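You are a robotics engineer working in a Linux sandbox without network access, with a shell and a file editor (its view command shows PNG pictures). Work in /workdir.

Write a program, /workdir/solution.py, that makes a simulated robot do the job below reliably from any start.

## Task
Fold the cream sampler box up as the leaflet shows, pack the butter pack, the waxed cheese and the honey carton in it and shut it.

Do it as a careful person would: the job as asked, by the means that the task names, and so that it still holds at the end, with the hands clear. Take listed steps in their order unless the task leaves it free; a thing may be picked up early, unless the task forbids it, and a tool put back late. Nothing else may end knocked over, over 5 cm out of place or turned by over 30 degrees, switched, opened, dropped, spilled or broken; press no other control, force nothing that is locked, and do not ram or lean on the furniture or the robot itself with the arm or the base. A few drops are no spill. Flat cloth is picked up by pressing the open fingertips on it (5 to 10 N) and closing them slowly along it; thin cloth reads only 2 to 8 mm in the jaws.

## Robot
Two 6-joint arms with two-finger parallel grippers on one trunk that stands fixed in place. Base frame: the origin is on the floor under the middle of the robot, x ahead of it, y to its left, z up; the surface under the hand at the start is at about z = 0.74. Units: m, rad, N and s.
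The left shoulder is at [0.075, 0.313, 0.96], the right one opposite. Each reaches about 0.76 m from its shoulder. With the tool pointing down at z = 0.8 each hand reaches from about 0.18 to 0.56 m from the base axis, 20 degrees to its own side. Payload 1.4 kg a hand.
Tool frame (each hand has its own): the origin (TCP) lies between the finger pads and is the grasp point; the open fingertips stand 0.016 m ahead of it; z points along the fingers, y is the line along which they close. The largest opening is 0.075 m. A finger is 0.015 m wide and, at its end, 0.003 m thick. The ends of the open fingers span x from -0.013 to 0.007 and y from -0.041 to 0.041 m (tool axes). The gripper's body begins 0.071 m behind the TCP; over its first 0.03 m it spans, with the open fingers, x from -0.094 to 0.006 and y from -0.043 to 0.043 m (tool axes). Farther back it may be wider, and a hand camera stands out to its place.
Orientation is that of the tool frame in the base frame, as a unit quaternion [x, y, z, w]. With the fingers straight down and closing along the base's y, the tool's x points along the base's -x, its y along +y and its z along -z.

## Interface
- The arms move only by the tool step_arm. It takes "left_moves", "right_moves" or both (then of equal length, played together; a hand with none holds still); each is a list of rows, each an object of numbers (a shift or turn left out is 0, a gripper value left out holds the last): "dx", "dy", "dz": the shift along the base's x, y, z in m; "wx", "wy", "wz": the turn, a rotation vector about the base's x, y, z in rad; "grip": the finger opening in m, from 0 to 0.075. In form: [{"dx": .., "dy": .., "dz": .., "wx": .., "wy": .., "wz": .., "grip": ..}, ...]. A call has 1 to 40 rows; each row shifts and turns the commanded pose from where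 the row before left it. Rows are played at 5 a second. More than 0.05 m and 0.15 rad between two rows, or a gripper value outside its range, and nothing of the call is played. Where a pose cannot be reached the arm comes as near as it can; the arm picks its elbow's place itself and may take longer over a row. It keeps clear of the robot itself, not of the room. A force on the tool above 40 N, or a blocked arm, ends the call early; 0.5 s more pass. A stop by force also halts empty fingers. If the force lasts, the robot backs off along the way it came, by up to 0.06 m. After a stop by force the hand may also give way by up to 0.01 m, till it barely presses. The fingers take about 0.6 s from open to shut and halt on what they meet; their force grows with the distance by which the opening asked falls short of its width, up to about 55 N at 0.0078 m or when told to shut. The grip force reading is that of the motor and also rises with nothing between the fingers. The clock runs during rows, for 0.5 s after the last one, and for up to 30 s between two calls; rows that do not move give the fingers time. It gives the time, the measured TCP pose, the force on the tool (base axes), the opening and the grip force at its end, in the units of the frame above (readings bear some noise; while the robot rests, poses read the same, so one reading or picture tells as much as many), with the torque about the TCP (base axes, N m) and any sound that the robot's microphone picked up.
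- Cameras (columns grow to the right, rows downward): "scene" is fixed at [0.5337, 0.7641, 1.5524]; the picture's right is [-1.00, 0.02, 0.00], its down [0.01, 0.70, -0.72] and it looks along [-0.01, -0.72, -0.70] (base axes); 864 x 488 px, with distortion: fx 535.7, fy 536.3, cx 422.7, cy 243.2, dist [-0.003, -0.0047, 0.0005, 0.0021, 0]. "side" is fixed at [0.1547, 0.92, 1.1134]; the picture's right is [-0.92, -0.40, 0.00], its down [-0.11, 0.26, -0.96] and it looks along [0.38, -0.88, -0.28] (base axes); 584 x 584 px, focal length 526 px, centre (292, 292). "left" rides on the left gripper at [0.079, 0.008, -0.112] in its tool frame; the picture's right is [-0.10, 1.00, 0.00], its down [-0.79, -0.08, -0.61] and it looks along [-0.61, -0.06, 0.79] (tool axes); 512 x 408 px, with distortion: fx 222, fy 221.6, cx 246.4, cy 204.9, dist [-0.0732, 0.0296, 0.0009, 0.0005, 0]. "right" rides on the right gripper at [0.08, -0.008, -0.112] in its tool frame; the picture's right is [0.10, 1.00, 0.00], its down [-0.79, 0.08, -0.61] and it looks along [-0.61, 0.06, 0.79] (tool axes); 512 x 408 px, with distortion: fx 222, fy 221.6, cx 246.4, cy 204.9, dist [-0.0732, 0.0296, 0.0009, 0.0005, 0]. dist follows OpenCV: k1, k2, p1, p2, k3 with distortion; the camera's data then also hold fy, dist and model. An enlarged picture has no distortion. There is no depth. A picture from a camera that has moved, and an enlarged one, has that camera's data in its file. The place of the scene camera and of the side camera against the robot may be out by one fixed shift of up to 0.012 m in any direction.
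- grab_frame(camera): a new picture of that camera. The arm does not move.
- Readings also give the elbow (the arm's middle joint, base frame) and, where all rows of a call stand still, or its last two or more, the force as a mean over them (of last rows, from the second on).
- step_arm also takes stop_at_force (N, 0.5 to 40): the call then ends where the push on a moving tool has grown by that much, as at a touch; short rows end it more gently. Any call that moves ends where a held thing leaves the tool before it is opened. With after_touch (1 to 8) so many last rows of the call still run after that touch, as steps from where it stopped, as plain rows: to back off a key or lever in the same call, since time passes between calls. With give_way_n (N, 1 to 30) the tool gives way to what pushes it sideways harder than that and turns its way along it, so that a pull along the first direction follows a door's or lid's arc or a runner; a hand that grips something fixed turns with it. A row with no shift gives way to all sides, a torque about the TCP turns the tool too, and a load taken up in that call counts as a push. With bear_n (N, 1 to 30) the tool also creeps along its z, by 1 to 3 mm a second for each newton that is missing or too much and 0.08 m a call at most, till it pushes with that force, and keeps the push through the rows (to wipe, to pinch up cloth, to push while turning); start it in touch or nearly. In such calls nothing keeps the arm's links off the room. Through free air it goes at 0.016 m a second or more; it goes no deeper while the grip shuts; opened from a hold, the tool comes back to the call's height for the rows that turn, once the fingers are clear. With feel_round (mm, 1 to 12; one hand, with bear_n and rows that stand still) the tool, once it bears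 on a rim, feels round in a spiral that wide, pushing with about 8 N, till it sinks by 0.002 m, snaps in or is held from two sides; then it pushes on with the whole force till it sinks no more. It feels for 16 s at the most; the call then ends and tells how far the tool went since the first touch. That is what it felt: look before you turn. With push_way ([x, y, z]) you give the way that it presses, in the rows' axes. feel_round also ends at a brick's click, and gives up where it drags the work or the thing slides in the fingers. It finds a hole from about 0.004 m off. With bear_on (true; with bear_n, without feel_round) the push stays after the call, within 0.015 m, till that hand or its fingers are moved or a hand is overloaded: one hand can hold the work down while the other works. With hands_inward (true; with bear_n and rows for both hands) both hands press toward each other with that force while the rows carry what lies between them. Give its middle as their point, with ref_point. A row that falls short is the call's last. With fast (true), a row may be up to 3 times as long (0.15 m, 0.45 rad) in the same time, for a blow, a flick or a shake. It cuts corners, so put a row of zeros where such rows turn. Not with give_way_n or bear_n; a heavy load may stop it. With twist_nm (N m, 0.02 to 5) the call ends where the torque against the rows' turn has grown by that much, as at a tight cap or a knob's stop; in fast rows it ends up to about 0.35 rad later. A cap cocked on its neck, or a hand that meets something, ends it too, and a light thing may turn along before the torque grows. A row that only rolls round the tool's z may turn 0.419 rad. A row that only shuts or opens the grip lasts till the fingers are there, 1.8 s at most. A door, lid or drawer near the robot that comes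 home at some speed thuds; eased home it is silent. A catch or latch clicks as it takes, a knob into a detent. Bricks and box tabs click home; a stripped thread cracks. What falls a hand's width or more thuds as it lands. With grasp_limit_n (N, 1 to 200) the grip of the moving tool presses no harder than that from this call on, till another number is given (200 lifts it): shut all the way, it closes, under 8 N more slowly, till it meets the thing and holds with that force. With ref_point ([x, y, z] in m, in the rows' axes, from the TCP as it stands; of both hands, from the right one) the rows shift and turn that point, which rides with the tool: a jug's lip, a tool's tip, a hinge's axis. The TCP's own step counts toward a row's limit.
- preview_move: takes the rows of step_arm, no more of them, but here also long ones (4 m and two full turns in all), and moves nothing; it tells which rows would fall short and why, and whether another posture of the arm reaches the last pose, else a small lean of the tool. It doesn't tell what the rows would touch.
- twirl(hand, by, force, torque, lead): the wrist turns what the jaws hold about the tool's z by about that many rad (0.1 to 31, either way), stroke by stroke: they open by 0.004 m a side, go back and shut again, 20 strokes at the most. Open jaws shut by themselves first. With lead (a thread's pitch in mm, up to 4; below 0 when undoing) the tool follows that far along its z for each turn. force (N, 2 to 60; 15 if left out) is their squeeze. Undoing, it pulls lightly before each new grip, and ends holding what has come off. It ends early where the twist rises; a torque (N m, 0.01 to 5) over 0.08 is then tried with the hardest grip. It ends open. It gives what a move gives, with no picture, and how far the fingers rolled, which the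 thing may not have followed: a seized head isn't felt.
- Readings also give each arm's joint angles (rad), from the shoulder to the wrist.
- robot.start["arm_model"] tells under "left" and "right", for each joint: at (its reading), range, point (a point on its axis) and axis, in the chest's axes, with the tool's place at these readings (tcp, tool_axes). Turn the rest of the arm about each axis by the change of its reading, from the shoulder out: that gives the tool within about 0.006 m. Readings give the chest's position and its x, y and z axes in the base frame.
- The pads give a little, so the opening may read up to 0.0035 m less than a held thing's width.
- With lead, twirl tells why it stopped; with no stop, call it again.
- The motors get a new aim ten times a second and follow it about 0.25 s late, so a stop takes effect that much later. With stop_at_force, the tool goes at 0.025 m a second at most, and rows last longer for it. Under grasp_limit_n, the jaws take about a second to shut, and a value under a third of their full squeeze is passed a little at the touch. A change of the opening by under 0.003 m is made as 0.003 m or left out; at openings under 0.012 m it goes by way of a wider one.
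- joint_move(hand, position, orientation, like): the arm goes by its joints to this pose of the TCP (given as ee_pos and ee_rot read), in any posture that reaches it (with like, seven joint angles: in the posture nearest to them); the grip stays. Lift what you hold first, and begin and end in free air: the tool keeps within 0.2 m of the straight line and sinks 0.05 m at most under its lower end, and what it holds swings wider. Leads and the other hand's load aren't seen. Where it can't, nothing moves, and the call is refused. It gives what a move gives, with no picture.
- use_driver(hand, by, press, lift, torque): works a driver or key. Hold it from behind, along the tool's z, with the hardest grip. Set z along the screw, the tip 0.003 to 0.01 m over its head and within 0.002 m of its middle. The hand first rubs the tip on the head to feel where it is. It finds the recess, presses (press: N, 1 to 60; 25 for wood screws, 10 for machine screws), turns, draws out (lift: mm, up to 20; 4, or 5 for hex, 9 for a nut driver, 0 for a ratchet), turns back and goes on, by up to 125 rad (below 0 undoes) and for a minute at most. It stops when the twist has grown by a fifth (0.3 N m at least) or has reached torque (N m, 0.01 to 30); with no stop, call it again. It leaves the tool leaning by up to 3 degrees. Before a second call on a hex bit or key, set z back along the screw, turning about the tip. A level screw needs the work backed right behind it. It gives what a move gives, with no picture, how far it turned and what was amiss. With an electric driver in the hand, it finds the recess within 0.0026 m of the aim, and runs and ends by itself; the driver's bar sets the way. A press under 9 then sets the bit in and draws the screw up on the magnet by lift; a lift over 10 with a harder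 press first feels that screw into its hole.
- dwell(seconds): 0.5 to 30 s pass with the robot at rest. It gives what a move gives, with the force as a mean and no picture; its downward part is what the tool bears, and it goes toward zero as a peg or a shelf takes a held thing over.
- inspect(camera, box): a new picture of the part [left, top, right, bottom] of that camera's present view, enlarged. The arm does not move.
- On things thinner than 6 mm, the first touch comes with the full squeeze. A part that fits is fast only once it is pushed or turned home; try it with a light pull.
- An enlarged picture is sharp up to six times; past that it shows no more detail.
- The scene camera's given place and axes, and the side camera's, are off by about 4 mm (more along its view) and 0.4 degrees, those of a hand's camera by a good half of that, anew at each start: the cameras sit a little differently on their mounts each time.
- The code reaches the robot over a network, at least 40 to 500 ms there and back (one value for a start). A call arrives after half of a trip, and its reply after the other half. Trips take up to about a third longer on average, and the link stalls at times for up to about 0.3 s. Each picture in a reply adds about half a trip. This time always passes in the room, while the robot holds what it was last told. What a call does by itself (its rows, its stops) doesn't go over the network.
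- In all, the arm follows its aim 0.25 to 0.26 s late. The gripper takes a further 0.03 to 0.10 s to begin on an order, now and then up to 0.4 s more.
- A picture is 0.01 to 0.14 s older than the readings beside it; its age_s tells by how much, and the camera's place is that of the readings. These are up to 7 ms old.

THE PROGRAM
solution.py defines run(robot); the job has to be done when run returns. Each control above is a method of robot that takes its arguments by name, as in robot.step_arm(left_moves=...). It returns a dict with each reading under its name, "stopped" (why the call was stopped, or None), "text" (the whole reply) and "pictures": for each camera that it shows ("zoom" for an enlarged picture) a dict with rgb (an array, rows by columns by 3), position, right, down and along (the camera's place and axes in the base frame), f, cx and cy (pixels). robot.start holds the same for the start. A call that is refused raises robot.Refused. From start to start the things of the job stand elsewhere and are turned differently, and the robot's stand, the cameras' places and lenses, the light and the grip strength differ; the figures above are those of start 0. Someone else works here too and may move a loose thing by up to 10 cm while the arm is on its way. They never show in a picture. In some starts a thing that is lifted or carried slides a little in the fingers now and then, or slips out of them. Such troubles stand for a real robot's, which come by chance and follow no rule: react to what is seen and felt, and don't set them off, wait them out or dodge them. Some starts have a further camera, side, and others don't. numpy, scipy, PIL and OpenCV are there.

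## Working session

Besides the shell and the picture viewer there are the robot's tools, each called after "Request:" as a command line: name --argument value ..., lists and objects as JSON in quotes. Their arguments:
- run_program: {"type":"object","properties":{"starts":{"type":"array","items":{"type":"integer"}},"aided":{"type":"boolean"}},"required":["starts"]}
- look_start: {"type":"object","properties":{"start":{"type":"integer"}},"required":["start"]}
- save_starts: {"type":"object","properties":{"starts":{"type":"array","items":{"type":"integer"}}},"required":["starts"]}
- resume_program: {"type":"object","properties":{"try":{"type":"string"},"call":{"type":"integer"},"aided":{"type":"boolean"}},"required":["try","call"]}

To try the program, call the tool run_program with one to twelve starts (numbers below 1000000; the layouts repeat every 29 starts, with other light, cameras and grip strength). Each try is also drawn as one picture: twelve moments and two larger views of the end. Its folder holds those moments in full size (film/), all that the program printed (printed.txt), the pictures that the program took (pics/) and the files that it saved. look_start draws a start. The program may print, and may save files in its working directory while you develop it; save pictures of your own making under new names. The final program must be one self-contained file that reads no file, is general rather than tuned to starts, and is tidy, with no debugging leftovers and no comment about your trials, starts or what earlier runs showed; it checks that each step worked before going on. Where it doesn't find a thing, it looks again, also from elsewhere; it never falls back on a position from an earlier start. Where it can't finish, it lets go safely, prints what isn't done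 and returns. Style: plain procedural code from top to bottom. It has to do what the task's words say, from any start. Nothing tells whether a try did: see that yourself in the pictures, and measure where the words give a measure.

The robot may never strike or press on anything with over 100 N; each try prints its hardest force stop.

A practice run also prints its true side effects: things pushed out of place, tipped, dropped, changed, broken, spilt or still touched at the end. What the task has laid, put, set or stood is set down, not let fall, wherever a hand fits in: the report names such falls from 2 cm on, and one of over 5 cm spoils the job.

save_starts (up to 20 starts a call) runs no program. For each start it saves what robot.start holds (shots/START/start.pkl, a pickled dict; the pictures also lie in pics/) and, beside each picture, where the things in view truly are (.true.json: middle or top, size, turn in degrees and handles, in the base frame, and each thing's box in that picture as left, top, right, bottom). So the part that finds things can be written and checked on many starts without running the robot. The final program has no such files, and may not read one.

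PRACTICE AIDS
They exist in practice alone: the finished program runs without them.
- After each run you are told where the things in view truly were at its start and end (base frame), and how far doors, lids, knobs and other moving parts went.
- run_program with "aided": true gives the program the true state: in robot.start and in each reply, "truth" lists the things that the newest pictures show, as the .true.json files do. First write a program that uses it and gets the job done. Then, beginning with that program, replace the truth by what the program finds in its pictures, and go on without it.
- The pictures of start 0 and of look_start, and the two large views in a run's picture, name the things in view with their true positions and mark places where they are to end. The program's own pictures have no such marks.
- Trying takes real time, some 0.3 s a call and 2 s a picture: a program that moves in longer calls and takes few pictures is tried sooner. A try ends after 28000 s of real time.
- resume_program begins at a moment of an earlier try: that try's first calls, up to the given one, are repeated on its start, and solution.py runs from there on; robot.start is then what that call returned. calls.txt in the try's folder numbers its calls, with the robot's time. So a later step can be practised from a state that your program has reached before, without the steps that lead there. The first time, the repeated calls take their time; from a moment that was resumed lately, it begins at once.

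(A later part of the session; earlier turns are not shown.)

View /workdir/w/a.png

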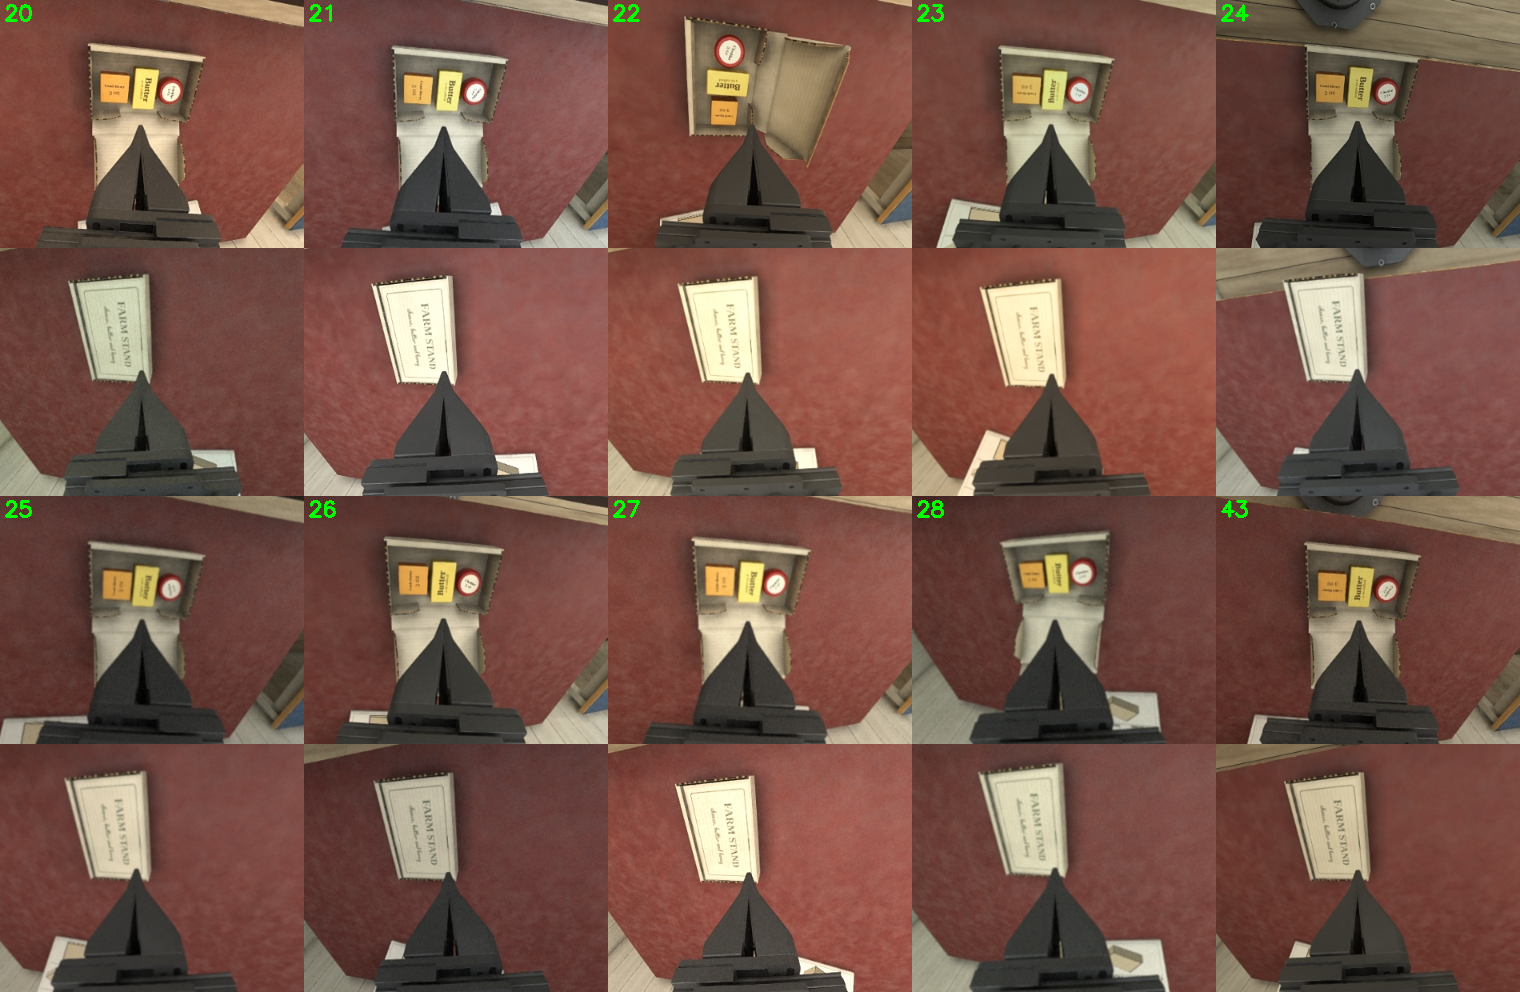

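```bash
cd /workdir; sed -n 562,600p runs/107_start22/calls.txt | cut -c1-100 | awk '{printf "%s %s %s | ", $1,$2,$4} END{print ""}'; echo; python v/sh.py 106_start42 t shut stand_lid_up push_lid_up back_the_box grip_front_wall pinch | tail -22 | cut -c1-230; ls runs/107_start22/pics/*.png | tail -9
```

```text
562 1121.2 step_arm | 563 1122.3 step_arm | 564 1122.4 grab_frame | 565 1124.0 step_arm | 566 1125.0 step_arm | 567 1125.2 grab_frame | 568 1127.8 step_arm | 569 1129.0 step_arm | 570 1130.7 step_arm | 571 1134.0 step_arm | 572 1135.7 step_arm | 573 1140.4 step_arm | 574 1141.5 step_arm | 575 1144.0 step_arm | 576 1146.3 step_arm | 577 1149.8 step_arm | 578 1152.7 step_arm | 579 1155.0 step_arm | 580 1155.8 step_arm | 581 1157.3 step_arm | 582 1160.4 step_arm | 583 1162.1 step_arm | 584 1163.8 step_arm | 585 1164.9 joint_move | 586 1166.3 joint_move | 587 1169.0 step_arm | 588 1170.1 step_arm | 589 1170.2 grab_frame | 590 1173.2 step_arm | 591 1175.7 step_arm | 592 1176.8 step_arm | 593 1176.9 grab_frame | 594 1179.7 step_arm | 595 1181.8 step_arm | 596 1182.9 step_arm | 597 1183.0 grab_frame | 598 1185.4 step_arm | 599 1187.5 step_arm | 600 1188.6 step_arm | 

527 grip_front_wall:1318 R[-59. -3.2 75.9] e[-4. 3.2 -0.9] F[0.2 0.3 1.8] w35.8 box [-4.4 -1.] 0
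528 grip_front_wall:1319 R[-59.7 -1.7 36.4] e[-3.3 1.7 -1.4] F[-0.1 1.2 1.4] w35.8 box [-4.4 -1.] 0
529 pinch:1043 R[-60.3 -0.8 36.5] e[-2.7 0.8 -1.5] F[-0.3 0.3 -0.2] w9.0/52N box [1.6 -0.9] 0 tilt1
530 push_lid_up:1390 L[294.8 -0.3 59.4] e[0.2 0.3 0.6] F[-0.8 0.8 1.6] w0.0 box [1.6 -0.9] 0 tilt1
531 push_lid_up:1391 L[203.3 -2.2 14.6] e[-3.3 2.2 1.4] F[2.7 -2.7 -1.2] w0.0 R[-60.7 -1.4 35.5] e[-2.3 1.4 -0.5] F[-0.1 0.3 3.4] w9.0/52N box [1.6 -0.9] 0
532 push_lid_up:1392 L[61.2 0.9 124.4] e[-0.2 -0.9 -1.8] F[0.8 0.7 -0.2] w0.0 R[-58.9 0.2 35.2] e[-4.1 -0.2 -0.2] F[-0.6 0.1 5.] w9.0/52N box [1.6 -0.9] 0 bw=89 lid=8
544 pinch:1043 R[-36.8 -104.8 32.2] e[-1.2 1.8 -4.2] F[-0.4 0.9 0.5] w2.2/52N box [-4.1 -2.7] 0
620 pinch:1043 R[-37. -103. 28.9] e[-1. 0. -0.9] F[-1.3 -0.6 -0.5] w2.2/52N but[342 -19 19 0 0] wax[341 35 19 112 0] hon[342 -81 19 -91 0] box [-1.2 -4.2] 0
628 grip_front_wall:1318 R[-59.1 -0.7 76.7] e[-3.9 0.7 -1.7] F[-0.1 -1.3 2.3] w35.8 box [-3.3 0.5] -1
629 grip_front_wall:1319 R[-61.4 -0.5 36.3] e[-1.6 0.5 -1.3] F[-1.5 3.3 0.3] w35.8 box [-3.3 0.5] -1
630 pinch:1043 R[-63.4 0.3 34.9] e[0.4 -0.3 0.1] F[0.2 1.8 0.3] w9.0/52N but[364 -55 19 87 0] wax[310 -53 19 -160 0] hon[425 -57 19 -4 0] box [-1.3 0.6] -1
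631 push_lid_up:1390 L[296.5 -0.4 60.9] e[-1.5 0.4 -0.9] F[-1. 0.4 1.2] w0.0 box [-1.3 -0.4] -1
632 push_lid_up:1391 L[203.6 0.5 12.1] e[-3.6 -0.5 3.9] F[1.2 -3.3 -2.2] w0.0 R[-62.8 -0.2 35.4] e[-0.2 0.2 -0.4] F[-0.2 -0.3 6.] w9.0/52N box [-1.3 -0.4] -1
633 push_lid_up:1392 L[39.8 0.4 117.1] e[-0.2 -0.4 0.4] F[2.5 0.7 1.4] w0.0 R[-61.4 1.1 35.5] e[-1.6 -1.1 -0.5] F[-2.1 0.5 5.3] w9.0/52N box [-1.3 -0.4] -1 bw=91 lid=20
634 stand_lid_up:1453 L[48.9 0.8 116.9] e[0. -0.8 3.7] F[0.5 -1.5 -1.1] w0.0 R[-63. 0.1 34.8] e[-0. -0.1 0.2] F[-1.9 2.5 -0.1] w9.0/52N box [-1.3 -0.4] -1 lid=14
635 stand_lid_up:1454 R[-103.7 0.4 126.9] e[-1.3 -0.4 3.1] F[-0.2 -0.3 -0.9] w27.8 box [-1.3 -0.4] -1 wt=87
636 stand_lid_up:1458 R[11.7 -0.8 206.5] e[0.8 0.8 -1.1] F[0.4 -0.3 0.5] w40.3 box [-1.3 -0.4] -1
637 back_the_box:1463 R[-47.4 -1.2 126.6] e[-1.2 1.2 1.3] F[3.3 -4.9 2.3] w40.3 box [-1.3 -0.4] -1 lid=44 fl=72
638 back_the_box:1465 L[138.3 -1. 9.7] e[-0.3 1. 0.3] F[-0.1 0.3 1.1] w70.1 box [-1.3 -0.4] -1
639 back_the_box:1467 L[122.7 -1.4 -0.5] e[-2.7 1.4 0.5] F[0.7 -0.4 17.1] w69.1 box [-1.3 -0.4] -1
666 shut:1499 R[-138.1 -2.7 215.6] e[-1.9 2.7 4.4] F[0.2 2.3 -1.6] w59.8 box [-1.3 -0.4] 0
667 shut:1500 L[279.2 2.7 195.] e[0.8 -2.7 5.] F[-0.8 1.5 -1.5] w70.1 box [-2.3 -0.5] 0 lid=91 fl=89
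runs/107_start22/pics/609_right.png
runs/107_start22/pics/613_right.png
runs/107_start22/pics/620_right.png
runs/107_start22/pics/623_right.png
runs/107_start22/pics/646_right.png
runs/107_start22/pics/650_left.png
runs/107_start22/pics/654_right.png
runs/107_start22/pics/658_left.png
runs/107_start22/pics/698_left.png
```

Request:
run_program --starts '[580,581,582,583,584,585,586,587,588,589,590,591]' --aided false

```text
start 580: the program ran to its end; ended at 1147 s after 593 calls; force stops 0; side effects: none; picture: runs/108_start580/film.png
truly, at the start (base frame, m): cream sampler box middle [0.39, 0.058, 0.741], turned -91.0 degrees; butter pack middle [0.53, 0.231, 0.756], turned 123.0 degrees; cream sampler box inside top [0.392, 0.058, 0.743], turned -91.0 degrees; waxed cheese middle [0.478, 0.354, 0.756], turned -108.0 degrees; honey carton middle [0.494, -0.32, 0.756], turned 81.0 degrees; cream sampler box right front ear middle [0.295, -0.067, 0.741], turned to -0.0 degrees (shut 90.0, open 0.0); cream sampler box right side middle [0.388, -0.069, 0.741], turned to 0.0 degrees (shut 90.0, open 0.0); cream sampler box left front ear middle [0.3, 0.187, 0.741], turned to -0.0 degrees (shut 90.0, open 0.0); cream sampler box wall top middle [0.269, 0.061, 0.741], turned to -0.0 degrees (shut 90.0, open 0.0); cream sampler box inner wall middle [0.241, 0.061, 0.741], turned to -0.0 degrees (shut 90.0, open 0.0); cream sampler box front wall middle [0.298, 0.06, 0.741], turned to -0.0 degrees (shut 90.0, open 0.0); cream sampler box left side middle [0.393, 0.186, 0.741], turned to 0.0 degrees (shut 90.0, open 0.0); cream sampler box left back ear middle [0.484, 0.184, 0.741], turned to 0.0 degrees (shut 90.0, open 0.0); cream sampler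 box right back ear middle [0.479, -0.07, 0.741], turned to 0.0 degrees (shut 90.0, open 0.0); cream sampler box back wall middle [0.482, 0.057, 0.741], turned to -0.0 degrees (shut 90.0, open 0.0); cream sampler box left lid wing middle [0.575, 0.171, 0.741], turned to 0.0 degrees (shut 90.0, open 0.0)
truly, at the end (base frame, m): cream sampler box middle [0.372, -0.049, 0.741], turned -3.0 degrees; butter pack middle [0.37, -0.044, 0.759], turned -93.0 degrees; cream sampler box inside top [0.372, -0.047, 0.743], turned -3.0 degrees; waxed cheese middle [0.313, -0.038, 0.759], turned -114.0 degrees; honey carton middle [0.424, -0.046, 0.759], turned -94.0 degrees; cream sampler box wall top middle [0.369, -0.113, 0.793], turned to 87.8 degrees (shut 90.0, open 0.0); cream sampler box left front ear middle [0.296, -0.109, 0.767], turned to 89.6 degrees (shut 90.0, open 0.0); cream sampler box front wall middle [0.369, -0.116, 0.767], turned to 89.4 degrees (shut 90.0, open 0.0); cream sampler box inner wall middle [0.369, -0.109, 0.768], turned to 91.4 degrees (shut 90.0, open 0.0); cream sampler box lid flap middle [0.369, -0.104, 0.773], turned to 87.8 degrees (shut 90.0, open 0.0); cream sampler box right front ear middle [0.441, -0.116, 0.767], turned to 89.6 degrees (shut 90.0, open 0.0); cream sampler box lid middle [0.372, -0.042, 0.793], turned to 91.8 degrees (shut 90.0, open 0.0); cream sampler box left lid wing middle [0.277, -0.041, 0.774], turned to 95.0 degrees (shut 90.0, open 0.0); cream sampler box left side middle [0.27, -0.045, 0.767], turned to 89.2 degrees (shut 90.0, open 0.0); cream sampler box left back ear middle [0.301, 0.017, 0.767], turned to 90.9 degrees (shut 90.0, open 0.0); cream sampler box back wall middle [0.375, 0.018, 0.767], turned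 to 87.6 degrees (shut 90.0, open 0.0)
truly, parts that move: cream sampler box right front ear turns from 90 (shut) to 0 (open) degrees: -0 at the start, -25.2 to 149.6 on the way, 89.6 at the end; cream sampler box right side turns from 90 (shut) to 0 (open) degrees: 0 at the start, 0 to 145.2 on the way, 89.8 at the end; cream sampler box left front ear turns from 90 (shut) to 0 (open) degrees: -0 at the start, -24.4 to 149.4 on the way, 89.6 at the end; cream sampler box wall top turns from 90 (shut) to 0 (open) degrees: -0 at the start, -0 to 110.7 on the way, 87.8 at the end; cream sampler box inner wall turns from 90 (shut) to 0 (open) degrees: -0 at the start, -1.4 to 110 on the way, 91.4 at the end; cream sampler box front wall turns from 90 (shut) to 0 (open) degrees: -0 at the start, -0.2 to 91.7 on the way, 89.4 at the end; cream sampler box left side turns from 90 (shut) to 0 (open) degrees: 0 at the start, 0 to 144.9 on the way, 89.2 at the end; cream sampler box left back ear turns from 90 (shut) to 0 (open) degrees: 0 at the start, -24.4 to 172.1 on the way, 90.9 at the end
The box is folded, packed and shut.

start 581: the program ran to its end; ended at 1190 s after 651 calls; force stops 0; side effects: none; picture: runs/108_start581/film.png
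truly, at the start (base frame, m): cream sampler box middle [0.407, 0.057, 0.741], turned 109.0 degrees; butter pack middle [0.435, 0.307, 0.756], turned -62.0 degrees; cream sampler box inside top [0.406, 0.056, 0.743], turned 109.0 degrees; waxed cheese middle [0.262, 0.276, 0.756], turned 175.0 degrees; honey carton middle [0.245, -0.26, 0.756], turned -163.0 degrees; cream sampler box left lid wing middle [0.274, -0.113, 0.741], turned to 0.0 degrees (shut 90.0, open 0.0); cream sampler box lid middle [0.238, -0.002, 0.741], turned to -0.0 degrees (shut 90.0, open 0.0); cream sampler box right side middle [0.365, 0.177, 0.741], turned to 0.0 degrees (shut 90.0, open 0.0); cream sampler box back wall middle [0.32, 0.026, 0.741], turned to -0.0 degrees (shut 90.0, open 0.0); cream sampler box left back ear middle [0.363, -0.093, 0.741], turned to 0.0 degrees (shut 90.0, open 0.0); cream sampler box right back ear middle [0.279, 0.146, 0.741], turned to 0.0 degrees (shut 90.0, open 0.0); cream sampler box lid flap middle [0.16, -0.03, 0.741], turned to 0.0 degrees (shut 90.0, open 0.0); cream sampler box right front ear middle [0.452, 0.207, 0.741], turned to -0.0 degrees (shut 90.0, open 0.0); cream sampler box right lid wing middle [0.197, 0.106, 0.741], turned to 0.0 degrees (shut 90.0, open 0.0); cream sampler box left side middle [0.449, -0.063, 0.741], turned to 0.0 degrees (shut 90.0, open 0.0); cream sampler box front wall middle [0.494, 0.087, 0.741], turned to -0.0 degrees (shut 90.0, open 0.0)
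truly, at the end (base frame, m): cream sampler box middle [0.364, -0.049, 0.741], turned -1.0 degrees; butter pack middle [0.36, -0.043, 0.759], turned 89.0 degrees; cream sampler box inside top [0.364, -0.047, 0.743], turned -1.0 degrees; waxed cheese middle [0.302, -0.044, 0.759], turned 171.0 degrees; honey carton middle [0.424, -0.044, 0.759], turned -1.0 degrees; cream sampler box wall top middle [0.363, -0.113, 0.793], turned to 87.3 degrees (shut 90.0, open 0.0); cream sampler box left front ear middle [0.29, -0.111, 0.767], turned to 89.6 degrees (shut 90.0, open 0.0); cream sampler box front wall middle [0.363, -0.116, 0.767], turned to 89.4 degrees (shut 90.0, open 0.0); cream sampler box inner wall middle [0.363, -0.109, 0.768], turned to 91.9 degrees (shut 90.0, open 0.0); cream sampler box lid flap middle [0.363, -0.104, 0.769], turned to 86.1 degrees (shut 90.0, open 0.0); cream sampler box right front ear middle [0.435, -0.114, 0.767], turned to 89.6 degrees (shut 90.0, open 0.0); cream sampler box lid middle [0.364, -0.042, 0.791], turned to 93.6 degrees (shut 90.0, open 0.0); cream sampler box left lid wing middle [0.269, -0.043, 0.772], turned to 95.8 degrees (shut 90.0, open 0.0); cream sampler box left side middle [0.262, -0.047, 0.767], turned to 89.5 degrees (shut 90.0, open 0.0); cream sampler box left back ear middle [0.292, 0.016, 0.767], turned to 89.4 degrees (shut 90.0, open 0.0); cream sampler box right lid wing middle [0.46, -0.046, 0.772], turned to 92.6 degrees (shut 90.0, open 0.0)
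truly, parts that move: cream sampler box left lid wing turns from 90 (shut) to 0 (open) degrees: 0 at the start, 0 to 172 on the way, 95.8 at the end; cream sampler box lid turns from 90 (shut) to 0 (open) degrees: -0 at the start, -0.3 to 93.6 on the way, 93.6 at the end; cream sampler box right side turns from 90 (shut) to 0 (open) degrees: 0 at the start, 0 to 144.4 on the way, 89.6 at the end; cream sampler box back wall turns from 90 (shut) to 0 (open) degrees: -0 at the start, -8.1 to 90.6 on the way, 87.6 at the end; cream sampler box left back ear turns from 90 (shut) to 0 (open) degrees: 0 at the start, -25.7 to 172 on the way, 89.4 at the end; cream sampler box right back ear turns from 90 (shut) to 0 (open) degrees: 0 at the start, -23 to 172 on the way, 89.4 at the end; cream sampler box lid flap turns from 90 (shut) to 0 (open) degrees: 0 at the start, 0 to 105.8 on the way, 86.1 at the end; cream sampler box right front ear turns from 90 (shut) to 0 (open) degrees: -0 at the start, -23.1 to 149.4 on the way, 89.6 at the end
clear_table: the honey carton is not in the fingers
The box is folded, packed and shut.

start 582: the program ran to its end; ended at 1336 s after 653 calls; force stops 0; side effects: none; picture: runs/108_start582/film.png
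truly, at the start (base frame, m): cream sampler box middle [0.454, -0.069, 0.741], turned 81.0 degrees; butter pack middle [0.504, 0.144, 0.756], turned 128.0 degrees; cream sampler box inside top [0.453, -0.068, 0.743], turned 81.0 degrees; waxed cheese middle [0.377, 0.123, 0.756], turned 137.0 degrees; honey carton middle [0.466, -0.427, 0.756], turned -83.0 degrees; cream sampler box right lid wing middle [0.292, 0.074, 0.741], turned to 0.0 degrees (shut 90.0, open 0.0); cream sampler box left back ear middle [0.344, -0.18, 0.741], turned to 0.0 degrees (shut 90.0, open 0.0); cream sampler box left lid wing middle [0.257, -0.156, 0.741], turned to 0.0 degrees (shut 90.0, open 0.0); cream sampler box left side middle [0.435, -0.194, 0.741], turned to 0.0 degrees (shut 90.0, open 0.0); cream sampler box right back ear middle [0.383, 0.071, 0.741], turned to 0.0 degrees (shut 90.0, open 0.0); cream sampler box lid middle [0.277, -0.041, 0.741], turned to -0.0 degrees (shut 90.0, open 0.0); cream sampler box lid flap middle [0.196, -0.029, 0.741], turned to -0.0 degrees (shut 90.0, open 0.0); cream sampler box back wall middle [0.363, -0.055, 0.741], turned to -0.0 degrees (shut 90.0, open 0.0); cream sampler box left front ear middle [0.526, -0.208, 0.741], turned to -0.0 degrees (shut 90.0, open 0.0); cream sampler box right side middle [0.474, 0.057, 0.741], turned to 0.0 degrees (shut 90.0, open 0.0); cream sampler box front wall middle [0.546, -0.083, 0.741], turned to -0.0 degrees (shut 90.0, open 0.0)
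truly, at the end (base frame, m): cream sampler box middle [0.376, -0.041, 0.741], turned -1.0 degrees; butter pack middle [0.372, -0.036, 0.759], turned -92.0 degrees; cream sampler box inside top [0.376, -0.039, 0.743], turned -1.0 degrees; waxed cheese middle [0.316, -0.03, 0.759], turned 143.0 degrees; honey carton middle [0.435, -0.039, 0.759], turned 88.0 degrees; cream sampler box wall top middle [0.375, -0.104, 0.793], turned to 86.1 degrees (shut 90.0, open 0.0); cream sampler box left front ear middle [0.302, -0.103, 0.767], turned to 89.6 degrees (shut 90.0, open 0.0); cream sampler box front wall middle [0.375, -0.108, 0.767], turned to 89.4 degrees (shut 90.0, open 0.0); cream sampler box inner wall middle [0.375, -0.101, 0.768], turned to 93.0 degrees (shut 90.0, open 0.0); cream sampler box lid flap middle [0.375, -0.096, 0.768], turned to 86.0 degrees (shut 90.0, open 0.0); cream sampler box right front ear middle [0.447, -0.106, 0.767], turned to 89.6 degrees (shut 90.0, open 0.0); cream sampler box lid middle [0.377, -0.034, 0.791], turned to 93.7 degrees (shut 90.0, open 0.0); cream sampler box left side middle [0.275, -0.038, 0.767], turned to 89.5 degrees (shut 90.0, open 0.0); cream sampler box left lid wing middle [0.279, -0.034, 0.772], turned to 89.7 degrees (shut 90.0, open 0.0); cream sampler box left back ear middle [0.305, 0.024, 0.767], turned to 89.6 degrees (shut 90.0, open 0.0); cream sampler box back wall middle [0.378, 0.027, 0.767], turned to 87.6 degrees (shut 90.0, open 0.0)
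truly, parts that move: cream sampler box right lid wing turns from 90 (shut) to 0 (open) degrees: 0 at the start, 0 to 171.1 on the way, 94.9 at the end; cream sampler box left back ear turns from 90 (shut) to 0 (open) degrees: 0 at the start, -12.2 to 172.1 on the way, 89.6 at the end; cream sampler box left lid wing turns from 90 (shut) to 0 (open) degrees: 0 at the start, 0 to 161.3 on the way, 89.7 at the end; cream sampler box left side turns from 90 (shut) to 0 (open) degrees: 0 at the start, 0 to 140.5 on the way, 89.5 at the end; cream sampler box right back ear turns from 90 (shut) to 0 (open) degrees: 0 at the start, -25.9 to 172 on the way, 89.5 at the end; cream sampler box lid turns from 90 (shut) to 0 (open) degrees: -0 at the start, -0.3 to 93.7 on the way, 93.7 at the end; cream sampler box lid flap turns from 90 (shut) to 0 (open) degrees: -0 at the start, -0 to 100.9 on the way, 86 at the end; cream sampler box back wall turns from 90 (shut) to 0 (open) degrees: -0 at the start, -5.8 to 90.7 on the way, 87.6 at the end
The box is folded, packed and shut.

start 583: the program ran to its end; ended at 1226 s after 661 calls; force stops 0; side effects: none; picture: runs/108_start583/film.png
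truly, at the start (base frame, m): cream sampler box middle [0.43, 0.021, 0.741], turned -103.0 degrees; butter pack middle [0.471, 0.286, 0.756], turned 50.0 degrees; cream sampler box inside top [0.432, 0.02, 0.743], turned -103.0 degrees; waxed cheese middle [0.361, 0.31, 0.756], turned -93.0 degrees; honey carton middle [0.292, -0.176, 0.756], turned 109.0 degrees; cream sampler box right front ear middle [0.311, -0.082, 0.741], turned to -0.0 degrees (shut 90.0, open 0.0); cream sampler box left front ear middle [0.369, 0.165, 0.741], turned to -0.0 degrees (shut 90.0, open 0.0); cream sampler box inner wall middle [0.284, 0.055, 0.741], turned to -0.0 degrees (shut 90.0, open 0.0); cream sampler box wall top middle [0.312, 0.048, 0.741], turned to -0.0 degrees (shut 90.0, open 0.0); cream sampler box front wall middle [0.34, 0.042, 0.741], turned to -0.0 degrees (shut 90.0, open 0.0); cream sampler box left side middle [0.459, 0.145, 0.741], turned to 0.0 degrees (shut 90.0, open 0.0); cream sampler box right side middle [0.401, -0.103, 0.741], turned to 0.0 degrees (shut 90.0, open 0.0); cream sampler box left back ear middle [0.548, 0.124, 0.741], turned to 0.0 degrees (shut 90.0, open 0.0); cream sampler box right back ear middle [0.491, -0.124, 0.741], turned to 0.0 degrees (shut 90.0, open 0.0); cream sampler box back wall middle [0.52, 0.0, 0.741], turned to -0.0 degrees (shut 90.0, open 0.0); cream sampler box left lid wing middle [0.634, 0.092, 0.741], turned to 0.0 degrees (shut 90.0, open 0.0)
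truly, at the end (base frame, m): cream sampler box middle [0.371, -0.044, 0.741], turned -1.0 degrees; butter pack middle [0.37, -0.041, 0.759], turned 89.0 degrees; cream sampler box inside top [0.371, -0.042, 0.743], turned -1.0 degrees; waxed cheese middle [0.316, -0.04, 0.759], turned -96.0 degrees; honey carton middle [0.426, -0.04, 0.759], turned -92.0 degrees; cream sampler box wall top middle [0.369, -0.108, 0.793], turned to 86.1 degrees (shut 90.0, open 0.0); cream sampler box left front ear middle [0.297, -0.106, 0.767], turned to 89.6 degrees (shut 90.0, open 0.0); cream sampler box front wall middle [0.369, -0.111, 0.767], turned to 89.4 degrees (shut 90.0, open 0.0); cream sampler box inner wall middle [0.37, -0.104, 0.768], turned to 93.1 degrees (shut 90.0, open 0.0); cream sampler box lid flap middle [0.37, -0.099, 0.768], turned to 85.7 degrees (shut 90.0, open 0.0); cream sampler box right front ear middle [0.442, -0.109, 0.767], turned to 89.6 degrees (shut 90.0, open 0.0); cream sampler box lid middle [0.371, -0.037, 0.791], turned to 94.1 degrees (shut 90.0, open 0.0); cream sampler box left side middle [0.269, -0.042, 0.767], turned to 89.6 degrees (shut 90.0, open 0.0); cream sampler box left lid wing middle [0.275, -0.037, 0.772], turned to 92.1 degrees (shut 90.0, open 0.0); cream sampler box left back ear middle [0.299, 0.021, 0.767], turned to 89.6 degrees (shut 90.0, open 0.0); cream sampler box back wall middle [0.372, 0.024, 0.767], turned to 87.6 degrees (shut 90.0, open 0.0)
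truly, parts that move: cream sampler box right front ear turns from 90 (shut) to 0 (open) degrees: -0 at the start, -23.3 to 149.7 on the way, 89.6 at the end; cream sampler box left front ear turns from 90 (shut) to 0 (open) degrees: -0 at the start, -19.8 to 149.6 on the way, 89.6 at the end; cream sampler box inner wall turns from 90 (shut) to 0 (open) degrees: -0 at the start, -0.5 to 109.1 on the way, 93.1 at the end; cream sampler box wall top turns from 90 (shut) to 0 (open) degrees: -0 at the start, -0 to 106.5 on the way, 86.1 at the end; cream sampler box front wall turns from 90 (shut) to 0 (open) degrees: -0 at the start, -0.1 to 91.9 on the way, 89.4 at the end; cream sampler box left side turns from 90 (shut) to 0 (open) degrees: 0 at the start, 0 to 143.2 on the way, 89.6 at the end; cream sampler box right side turns from 90 (shut) to 0 (open) degrees: 0 at the start, 0 to 144.5 on the way, 89.6 at the end; cream sampler box left back ear turns from 90 (shut) to 0 (open) degrees: 0 at the start, -19.8 to 172 on the way, 89.6 at the end
fold_front: the front wall stands at 51 degrees
The box is folded, packed and shut.

start 584: the program ran to its end; ended at 1171 s after 598 calls; force stops 0; side effects: none; picture: runs/108_start584/film.png
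truly, at the start (base frame, m): cream sampler box middle [0.401, -0.104, 0.741], turned -111.0 degrees; butter pack middle [0.487, 0.113, 0.756], turned 99.0 degrees; cream sampler box inside top [0.403, -0.105, 0.743], turned -111.0 degrees; waxed cheese middle [0.259, 0.169, 0.756], turned 39.0 degrees; honey carton middle [0.351, -0.388, 0.756], turned -80.0 degrees; cream sampler box left front ear middle [0.36, 0.048, 0.741], turned to -0.0 degrees (shut 90.0, open 0.0); cream sampler box right side middle [0.355, -0.223, 0.741], turned to 0.0 degrees (shut 90.0, open 0.0); cream sampler box inner wall middle [0.261, -0.05, 0.741], turned to -0.0 degrees (shut 90.0, open 0.0); cream sampler box right front ear middle [0.269, -0.189, 0.741], turned to -0.0 degrees (shut 90.0, open 0.0); cream sampler box wall top middle [0.288, -0.06, 0.741], turned to -0.0 degrees (shut 90.0, open 0.0); cream sampler box front wall middle [0.315, -0.071, 0.741], turned to -0.0 degrees (shut 90.0, open 0.0); cream sampler box right back ear middle [0.441, -0.256, 0.741], turned to 0.0 degrees (shut 90.0, open 0.0); cream sampler box left side middle [0.447, 0.015, 0.741], turned to 0.0 degrees (shut 90.0, open 0.0); cream sampler box back wall middle [0.487, -0.137, 0.741], turned to -0.0 degrees (shut 90.0, open 0.0); cream sampler box right lid wing middle [0.529, -0.278, 0.741], turned to 0.0 degrees (shut 90.0, open 0.0); cream sampler box left back ear middle [0.532, -0.019, 0.741], turned to 0.0 degrees (shut 90.0, open 0.0)
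truly, at the end (base frame, m): cream sampler box middle [0.361, -0.044, 0.741], turned -2.0 degrees; butter pack middle [0.356, -0.039, 0.759], turned -92.0 degrees; cream sampler box inside top [0.361, -0.042, 0.743], turned -2.0 degrees; waxed cheese middle [0.304, -0.039, 0.759], turned 41.0 degrees; honey carton middle [0.417, -0.043, 0.759], turned 88.0 degrees; cream sampler box wall top middle [0.36, -0.107, 0.793], turned to 87.0 degrees (shut 90.0, open 0.0); cream sampler box left front ear middle [0.287, -0.105, 0.767], turned to 89.6 degrees (shut 90.0, open 0.0); cream sampler box front wall middle [0.359, -0.11, 0.767], turned to 89.4 degrees (shut 90.0, open 0.0); cream sampler box lid flap middle [0.36, -0.099, 0.774], turned to 88.3 degrees (shut 90.0, open 0.0); cream sampler box inner wall middle [0.36, -0.103, 0.768], turned to 92.2 degrees (shut 90.0, open 0.0); cream sampler box right front ear middle [0.432, -0.109, 0.767], turned to 89.6 degrees (shut 90.0, open 0.0); cream sampler box lid middle [0.362, -0.036, 0.794], turned to 91.2 degrees (shut 90.0, open 0.0); cream sampler box left lid wing middle [0.266, -0.037, 0.775], turned to 95.8 degrees (shut 90.0, open 0.0); cream sampler box left side middle [0.259, -0.041, 0.767], turned to 89.1 degrees (shut 90.0, open 0.0); cream sampler box left back ear middle [0.29, 0.022, 0.767], turned to 89.4 degrees (shut 90.0, open 0.0); cream sampler box back wall middle [0.363, 0.024, 0.767], turned to 87.4 degrees (shut 90.0, open 0.0)
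truly, parts that move: cream sampler box left front ear turns from 90 (shut) to 0 (open) degrees: -0 at the start, -19.7 to 148.6 on the way, 89.6 at the end; cream sampler box right side turns from 90 (shut) to 0 (open) degrees: 0 at the start, 0 to 143.9 on the way, 89.6 at the end; cream sampler box inner wall turns from 90 (shut) to 0 (open) degrees: -0 at the start, -0.7 to 108.9 on the way, 92.2 at the end; cream sampler box right front ear turns from 90 (shut) to 0 (open) degrees: -0 at the start, -21.6 to 149.6 on the way, 89.6 at the end; cream sampler box wall top turns from 90 (shut) to 0 (open) degrees: -0 at the start, -0 to 111 on the way, 87 at the end; cream sampler box front wall turns from 90 (shut) to 0 (open) degrees: -0 at the start, -0.1 to 91.8 on the way, 89.4 at the end; cream sampler box right back ear turns from 90 (shut) to 0 (open) degrees: 0 at the start, -21.6 to 172.1 on the way, 89.4 at the end; cream sampler box left side turns from 90 (shut) to 0 (open) degrees: 0 at the start, 0 to 143.2 on the way, 89.1 at the end
The box is folded, packed and shut.

start 585: the program ran to its end; ended at 1425 s after 644 calls; force stops 0; side effects: none; picture: runs/108_start585/film.png
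truly, at the start (base frame, m): cream sampler box middle [0.435, 0.048, 0.741], turned -83.0 degrees; butter pack middle [0.511, 0.314, 0.756], turned -95.0 degrees; cream sampler box inside top [0.436, 0.048, 0.743], turned -83.0 degrees; waxed cheese middle [0.313, 0.253, 0.756], turned 55.0 degrees; honey carton middle [0.393, -0.238, 0.756], turned 93.0 degrees; cream sampler box inner wall middle [0.286, 0.029, 0.741], turned to -0.0 degrees (shut 90.0, open 0.0); cream sampler box left front ear middle [0.327, 0.162, 0.741], turned to -0.0 degrees (shut 90.0, open 0.0); cream sampler box wall top middle [0.315, 0.033, 0.741], turned to -0.0 degrees (shut 90.0, open 0.0); cream sampler box right front ear middle [0.359, -0.09, 0.741], turned to -0.0 degrees (shut 90.0, open 0.0); cream sampler box front wall middle [0.343, 0.036, 0.741], turned to -0.0 degrees (shut 90.0, open 0.0); cream sampler box left side middle [0.418, 0.174, 0.741], turned to 0.0 degrees (shut 90.0, open 0.0); cream sampler box right side middle [0.451, -0.078, 0.741], turned to 0.0 degrees (shut 90.0, open 0.0); cream sampler box left back ear middle [0.509, 0.186, 0.741], turned to 0.0 degrees (shut 90.0, open 0.0); cream sampler box right back ear middle [0.542, -0.066, 0.741], turned to 0.0 degrees (shut 90.0, open 0.0); cream sampler box back wall middle [0.526, 0.06, 0.741], turned to -0.0 degrees (shut 90.0, open 0.0); cream sampler box left lid wing middle [0.6, 0.187, 0.741], turned to 0.0 degrees (shut 90.0, open 0.0)
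truly, at the end (base frame, m): cream sampler box middle [0.363, -0.04, 0.741], turned -1.0 degrees; butter pack middle [0.363, -0.035, 0.759], turned -91.0 degrees; cream sampler box inside top [0.363, -0.038, 0.743], turned -1.0 degrees; waxed cheese middle [0.308, -0.035, 0.759], turned 61.0 degrees; honey carton middle [0.418, -0.04, 0.759], turned -92.0 degrees; cream sampler box wall top middle [0.362, -0.104, 0.793], turned to 85.8 degrees (shut 90.0, open 0.0); cream sampler box left front ear middle [0.29, -0.102, 0.767], turned to 89.6 degrees (shut 90.0, open 0.0); cream sampler box front wall middle [0.362, -0.107, 0.767], turned to 89.4 degrees (shut 90.0, open 0.0); cream sampler box inner wall middle [0.362, -0.1, 0.768], turned to 93.3 degrees (shut 90.0, open 0.0); cream sampler box lid flap middle [0.362, -0.095, 0.769], turned to 86.8 degrees (shut 90.0, open 0.0); cream sampler box right front ear middle [0.434, -0.105, 0.767], turned to 89.6 degrees (shut 90.0, open 0.0); cream sampler box lid middle [0.363, -0.033, 0.792], turned to 93.0 degrees (shut 90.0, open 0.0); cream sampler box left lid wing middle [0.269, -0.034, 0.773], turned to 97.4 degrees (shut 90.0, open 0.0); cream sampler box left side middle [0.262, -0.038, 0.767], turned to 89.4 degrees (shut 90.0, open 0.0); cream sampler box left back ear middle [0.291, 0.023, 0.767], turned to 92.4 degrees (shut 90.0, open 0.0); cream sampler box back wall middle [0.365, 0.027, 0.767], turned to 87.9 degrees (shut 90.0, open 0.0)
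truly, parts that move: cream sampler box inner wall turns from 90 (shut) to 0 (open) degrees: -0 at the start, -1.3 to 111.8 on the way, 93.3 at the end; cream sampler box left front ear turns from 90 (shut) to 0 (open) degrees: -0 at the start, -27.9 to 149.2 on the way, 89.6 at the end; cream sampler box wall top turns from 90 (shut) to 0 (open) degrees: -0 at the start, -0 to 110.6 on the way, 85.8 at the end; cream sampler box right front ear turns from 90 (shut) to 0 (open) degrees: -0 at the start, -19.7 to 149.2 on the way, 89.6 at the end; cream sampler box front wall turns from 90 (shut) to 0 (open) degrees: -0 at the start, -0.1 to 91.8 on the way, 89.4 at the end; cream sampler box left side turns from 90 (shut) to 0 (open) degrees: 0 at the start, 0 to 146.4 on the way, 89.4 at the end; cream sampler box right side turns from 90 (shut) to 0 (open) degrees: 0 at the start, 0 to 143.2 on the way, 90.1 at the end; cream sampler box left back ear turns from 90 (shut) to 0 (open) degrees: 0 at the start, -27.9 to 172 on the way, 92.4 at the end
fold_front: the tabs have not clicked home
The box is folded, packed and shut.

start 586: the program ran to its end; ended at 1227 s after 651 calls; force stops 1, the hardest at 40 N; side effects: none; picture: runs/108_start586/film.png
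truly, at the start (base frame, m): cream sampler box middle [0.435, -0.013, 0.741], turned -128.0 degrees; butter pack middle [0.437, 0.241, 0.756], turned 82.0 degrees; cream sampler box inside top [0.437, -0.014, 0.743], turned -128.0 degrees; waxed cheese middle [0.351, 0.253, 0.756], turned -94.0 degrees; honey carton middle [0.563, -0.31, 0.756], turned -18.0 degrees; cream sampler box right side middle [0.357, -0.113, 0.741], turned to 0.0 degrees (shut 90.0, open 0.0); cream sampler box right front ear middle [0.284, -0.056, 0.741], turned to -0.0 degrees (shut 90.0, open 0.0); cream sampler box inner wall middle [0.318, 0.079, 0.741], turned to -0.0 degrees (shut 90.0, open 0.0); cream sampler box right back ear middle [0.43, -0.169, 0.741], turned to 0.0 degrees (shut 90.0, open 0.0); cream sampler box wall top middle [0.34, 0.062, 0.741], turned to -0.0 degrees (shut 90.0, open 0.0); cream sampler box front wall middle [0.363, 0.044, 0.741], turned to -0.0 degrees (shut 90.0, open 0.0); cream sampler box left front ear middle [0.441, 0.144, 0.741], turned to -0.0 degrees (shut 90.0, open 0.0); cream sampler box back wall middle [0.508, -0.069, 0.741], turned to -0.0 degrees (shut 90.0, open 0.0); cream sampler box right lid wing middle [0.508, -0.216, 0.741], turned to 0.0 degrees (shut 90.0, open 0.0); cream sampler box left side middle [0.514, 0.088, 0.741], turned to 0.0 degrees (shut 90.0, open 0.0); cream sampler box lid middle [0.577, -0.123, 0.741], turned to -0.0 degrees (shut 90.0, open 0.0)
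truly, at the end (base frame, m): cream sampler box middle [0.358, -0.049, 0.741], turned -3.0 degrees; butter pack middle [0.359, -0.047, 0.759], turned 88.0 degrees; cream sampler box inside top [0.358, -0.047, 0.743], turned -3.0 degrees; waxed cheese middle [0.302, -0.044, 0.759], turned -94.0 degrees; honey carton middle [0.412, -0.047, 0.759], turned 88.0 degrees; cream sampler box wall top middle [0.355, -0.112, 0.793], turned to 85.2 degrees (shut 90.0, open 0.0); cream sampler box left front ear middle [0.283, -0.109, 0.767], turned to 89.6 degrees (shut 90.0, open 0.0); cream sampler box front wall middle [0.355, -0.115, 0.767], turned to 89.5 degrees (shut 90.0, open 0.0); cream sampler box inner wall middle [0.356, -0.108, 0.768], turned to 93.9 degrees (shut 90.0, open 0.0); cream sampler box lid flap middle [0.356, -0.104, 0.767], turned to 85.4 degrees (shut 90.0, open 0.0); cream sampler box right front ear middle [0.427, -0.115, 0.767], turned to 89.6 degrees (shut 90.0, open 0.0); cream sampler box lid middle [0.358, -0.042, 0.79], turned to 94.3 degrees (shut 90.0, open 0.0); cream sampler box left side middle [0.257, -0.044, 0.767], turned to 90.4 degrees (shut 90.0, open 0.0); cream sampler box left lid wing middle [0.262, -0.04, 0.771], turned to 92.8 degrees (shut 90.0, open 0.0); cream sampler box left back ear middle [0.288, 0.018, 0.767], turned to 89.5 degrees (shut 90.0, open 0.0); cream sampler box back wall middle [0.361, 0.019, 0.767], turned to 87.7 degrees (shut 90.0, open 0.0)
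truly, parts that move: cream sampler box right side turns from 90 (shut) to 0 (open) degrees: 0 at the start, 0 to 145 on the way, 90.6 at the end; cream sampler box right front ear turns from 90 (shut) to 0 (open) degrees: -0 at the start, -24.6 to 149.6 on the way, 89.6 at the end; cream sampler box inner wall turns from 90 (shut) to 0 (open) degrees: -0 at the start, -0.6 to 109.7 on the way, 93.9 at the end; cream sampler box right back ear turns from 90 (shut) to 0 (open) degrees: 0 at the start, -24.6 to 172.1 on the way, 89.5 at the end; cream sampler box wall top turns from 90 (shut) to 0 (open) degrees: -0 at the start, -0 to 101.1 on the way, 85.2 at the end; cream sampler box front wall turns from 90 (shut) to 0 (open) degrees: -0 at the start, -0.3 to 91.9 on the way, 89.5 at the end; cream sampler box left front ear turns from 90 (shut) to 0 (open) degrees: -0 at the start, -26.6 to 149.1 on the way, 89.6 at the end; cream sampler box back wall turns from 90 (shut) to 0 (open) degrees: -0 at the start, -6.5 to 90.6 on the way, 87.7 at the end
fold_side: the left side stands at 0 degrees
shut: stopped in row 2 (left hand): the force on the tool passed its limit at 40 N (the readings are from after the stop); the commanded pose is now the measured one
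The box is folded, packed and shut.

start 587: the program ran to its end; ended at 1118 s after 584 calls; force stops 0; side effects: none; picture: runs/108_start587/film.png
truly, at the start (base frame, m): cream sampler box middle [0.281, -0.149, 0.741], turned -111.0 degrees; butter pack middle [0.498, 0.126, 0.756], turned 145.0 degrees; cream sampler box inside top [0.283, -0.15, 0.743], turned -111.0 degrees; waxed cheese middle [0.404, 0.102, 0.756], turned 7.0 degrees; honey carton middle [0.433, -0.482, 0.756], turned 174.0 degrees; cream sampler box back wall middle [0.367, -0.183, 0.741], turned to -0.0 degrees (shut 90.0, open 0.0); cream sampler box right back ear middle [0.32, -0.301, 0.741], turned to 0.0 degrees (shut 90.0, open 0.0); cream sampler box right side middle [0.235, -0.267, 0.741], turned to 0.0 degrees (shut 90.0, open 0.0); cream sampler box lid middle [0.448, -0.214, 0.741], turned to -0.0 degrees (shut 90.0, open 0.0); cream sampler box right lid wing middle [0.409, -0.323, 0.741], turned to 0.0 degrees (shut 90.0, open 0.0); cream sampler box front wall middle [0.196, -0.115, 0.741], turned to -0.0 degrees (shut 90.0, open 0.0); cream sampler box right front ear middle [0.149, -0.233, 0.741], turned to -0.0 degrees (shut 90.0, open 0.0); cream sampler box left back ear middle [0.413, -0.064, 0.741], turned to 0.0 degrees (shut 90.0, open 0.0); cream sampler box wall top middle [0.169, -0.105, 0.741], turned to -0.0 degrees (shut 90.0, open 0.0); cream sampler box left side middle [0.328, -0.031, 0.741], turned to 0.0 degrees (shut 90.0, open 0.0); cream sampler box lid flap middle [0.525, -0.245, 0.741], turned to 0.0 degrees (shut 90.0, open 0.0)
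truly, at the end (base frame, m): cream sampler box middle [0.369, -0.05, 0.741], turned -2.0 degrees; butter pack middle [0.37, -0.045, 0.759], turned -93.0 degrees; cream sampler box inside top [0.369, -0.049, 0.743], turned -2.0 degrees; waxed cheese middle [0.317, -0.044, 0.759], turned 19.0 degrees; honey carton middle [0.428, -0.043, 0.759], turned -4.0 degrees; cream sampler box wall top middle [0.366, -0.114, 0.793], turned to 86.4 degrees (shut 90.0, open 0.0); cream sampler box left front ear middle [0.294, -0.111, 0.767], turned to 89.6 degrees (shut 90.0, open 0.0); cream sampler box front wall middle [0.366, -0.117, 0.767], turned to 89.4 degrees (shut 90.0, open 0.0); cream sampler box inner wall middle [0.367, -0.11, 0.768], turned to 92.7 degrees (shut 90.0, open 0.0); cream sampler box lid flap middle [0.367, -0.105, 0.768], turned to 86.2 degrees (shut 90.0, open 0.0); cream sampler box right front ear middle [0.438, -0.117, 0.767], turned to 89.6 degrees (shut 90.0, open 0.0); cream sampler box lid middle [0.369, -0.043, 0.791], turned to 93.6 degrees (shut 90.0, open 0.0); cream sampler box left side middle [0.268, -0.046, 0.767], turned to 89.7 degrees (shut 90.0, open 0.0); cream sampler box left lid wing middle [0.273, -0.042, 0.772], turned to 91.9 degrees (shut 90.0, open 0.0); cream sampler box left back ear middle [0.299, 0.016, 0.767], turned to 90.9 degrees (shut 90.0, open 0.0); cream sampler box back wall middle [0.372, 0.017, 0.767], turned to 87.7 degrees (shut 90.0, open 0.0)
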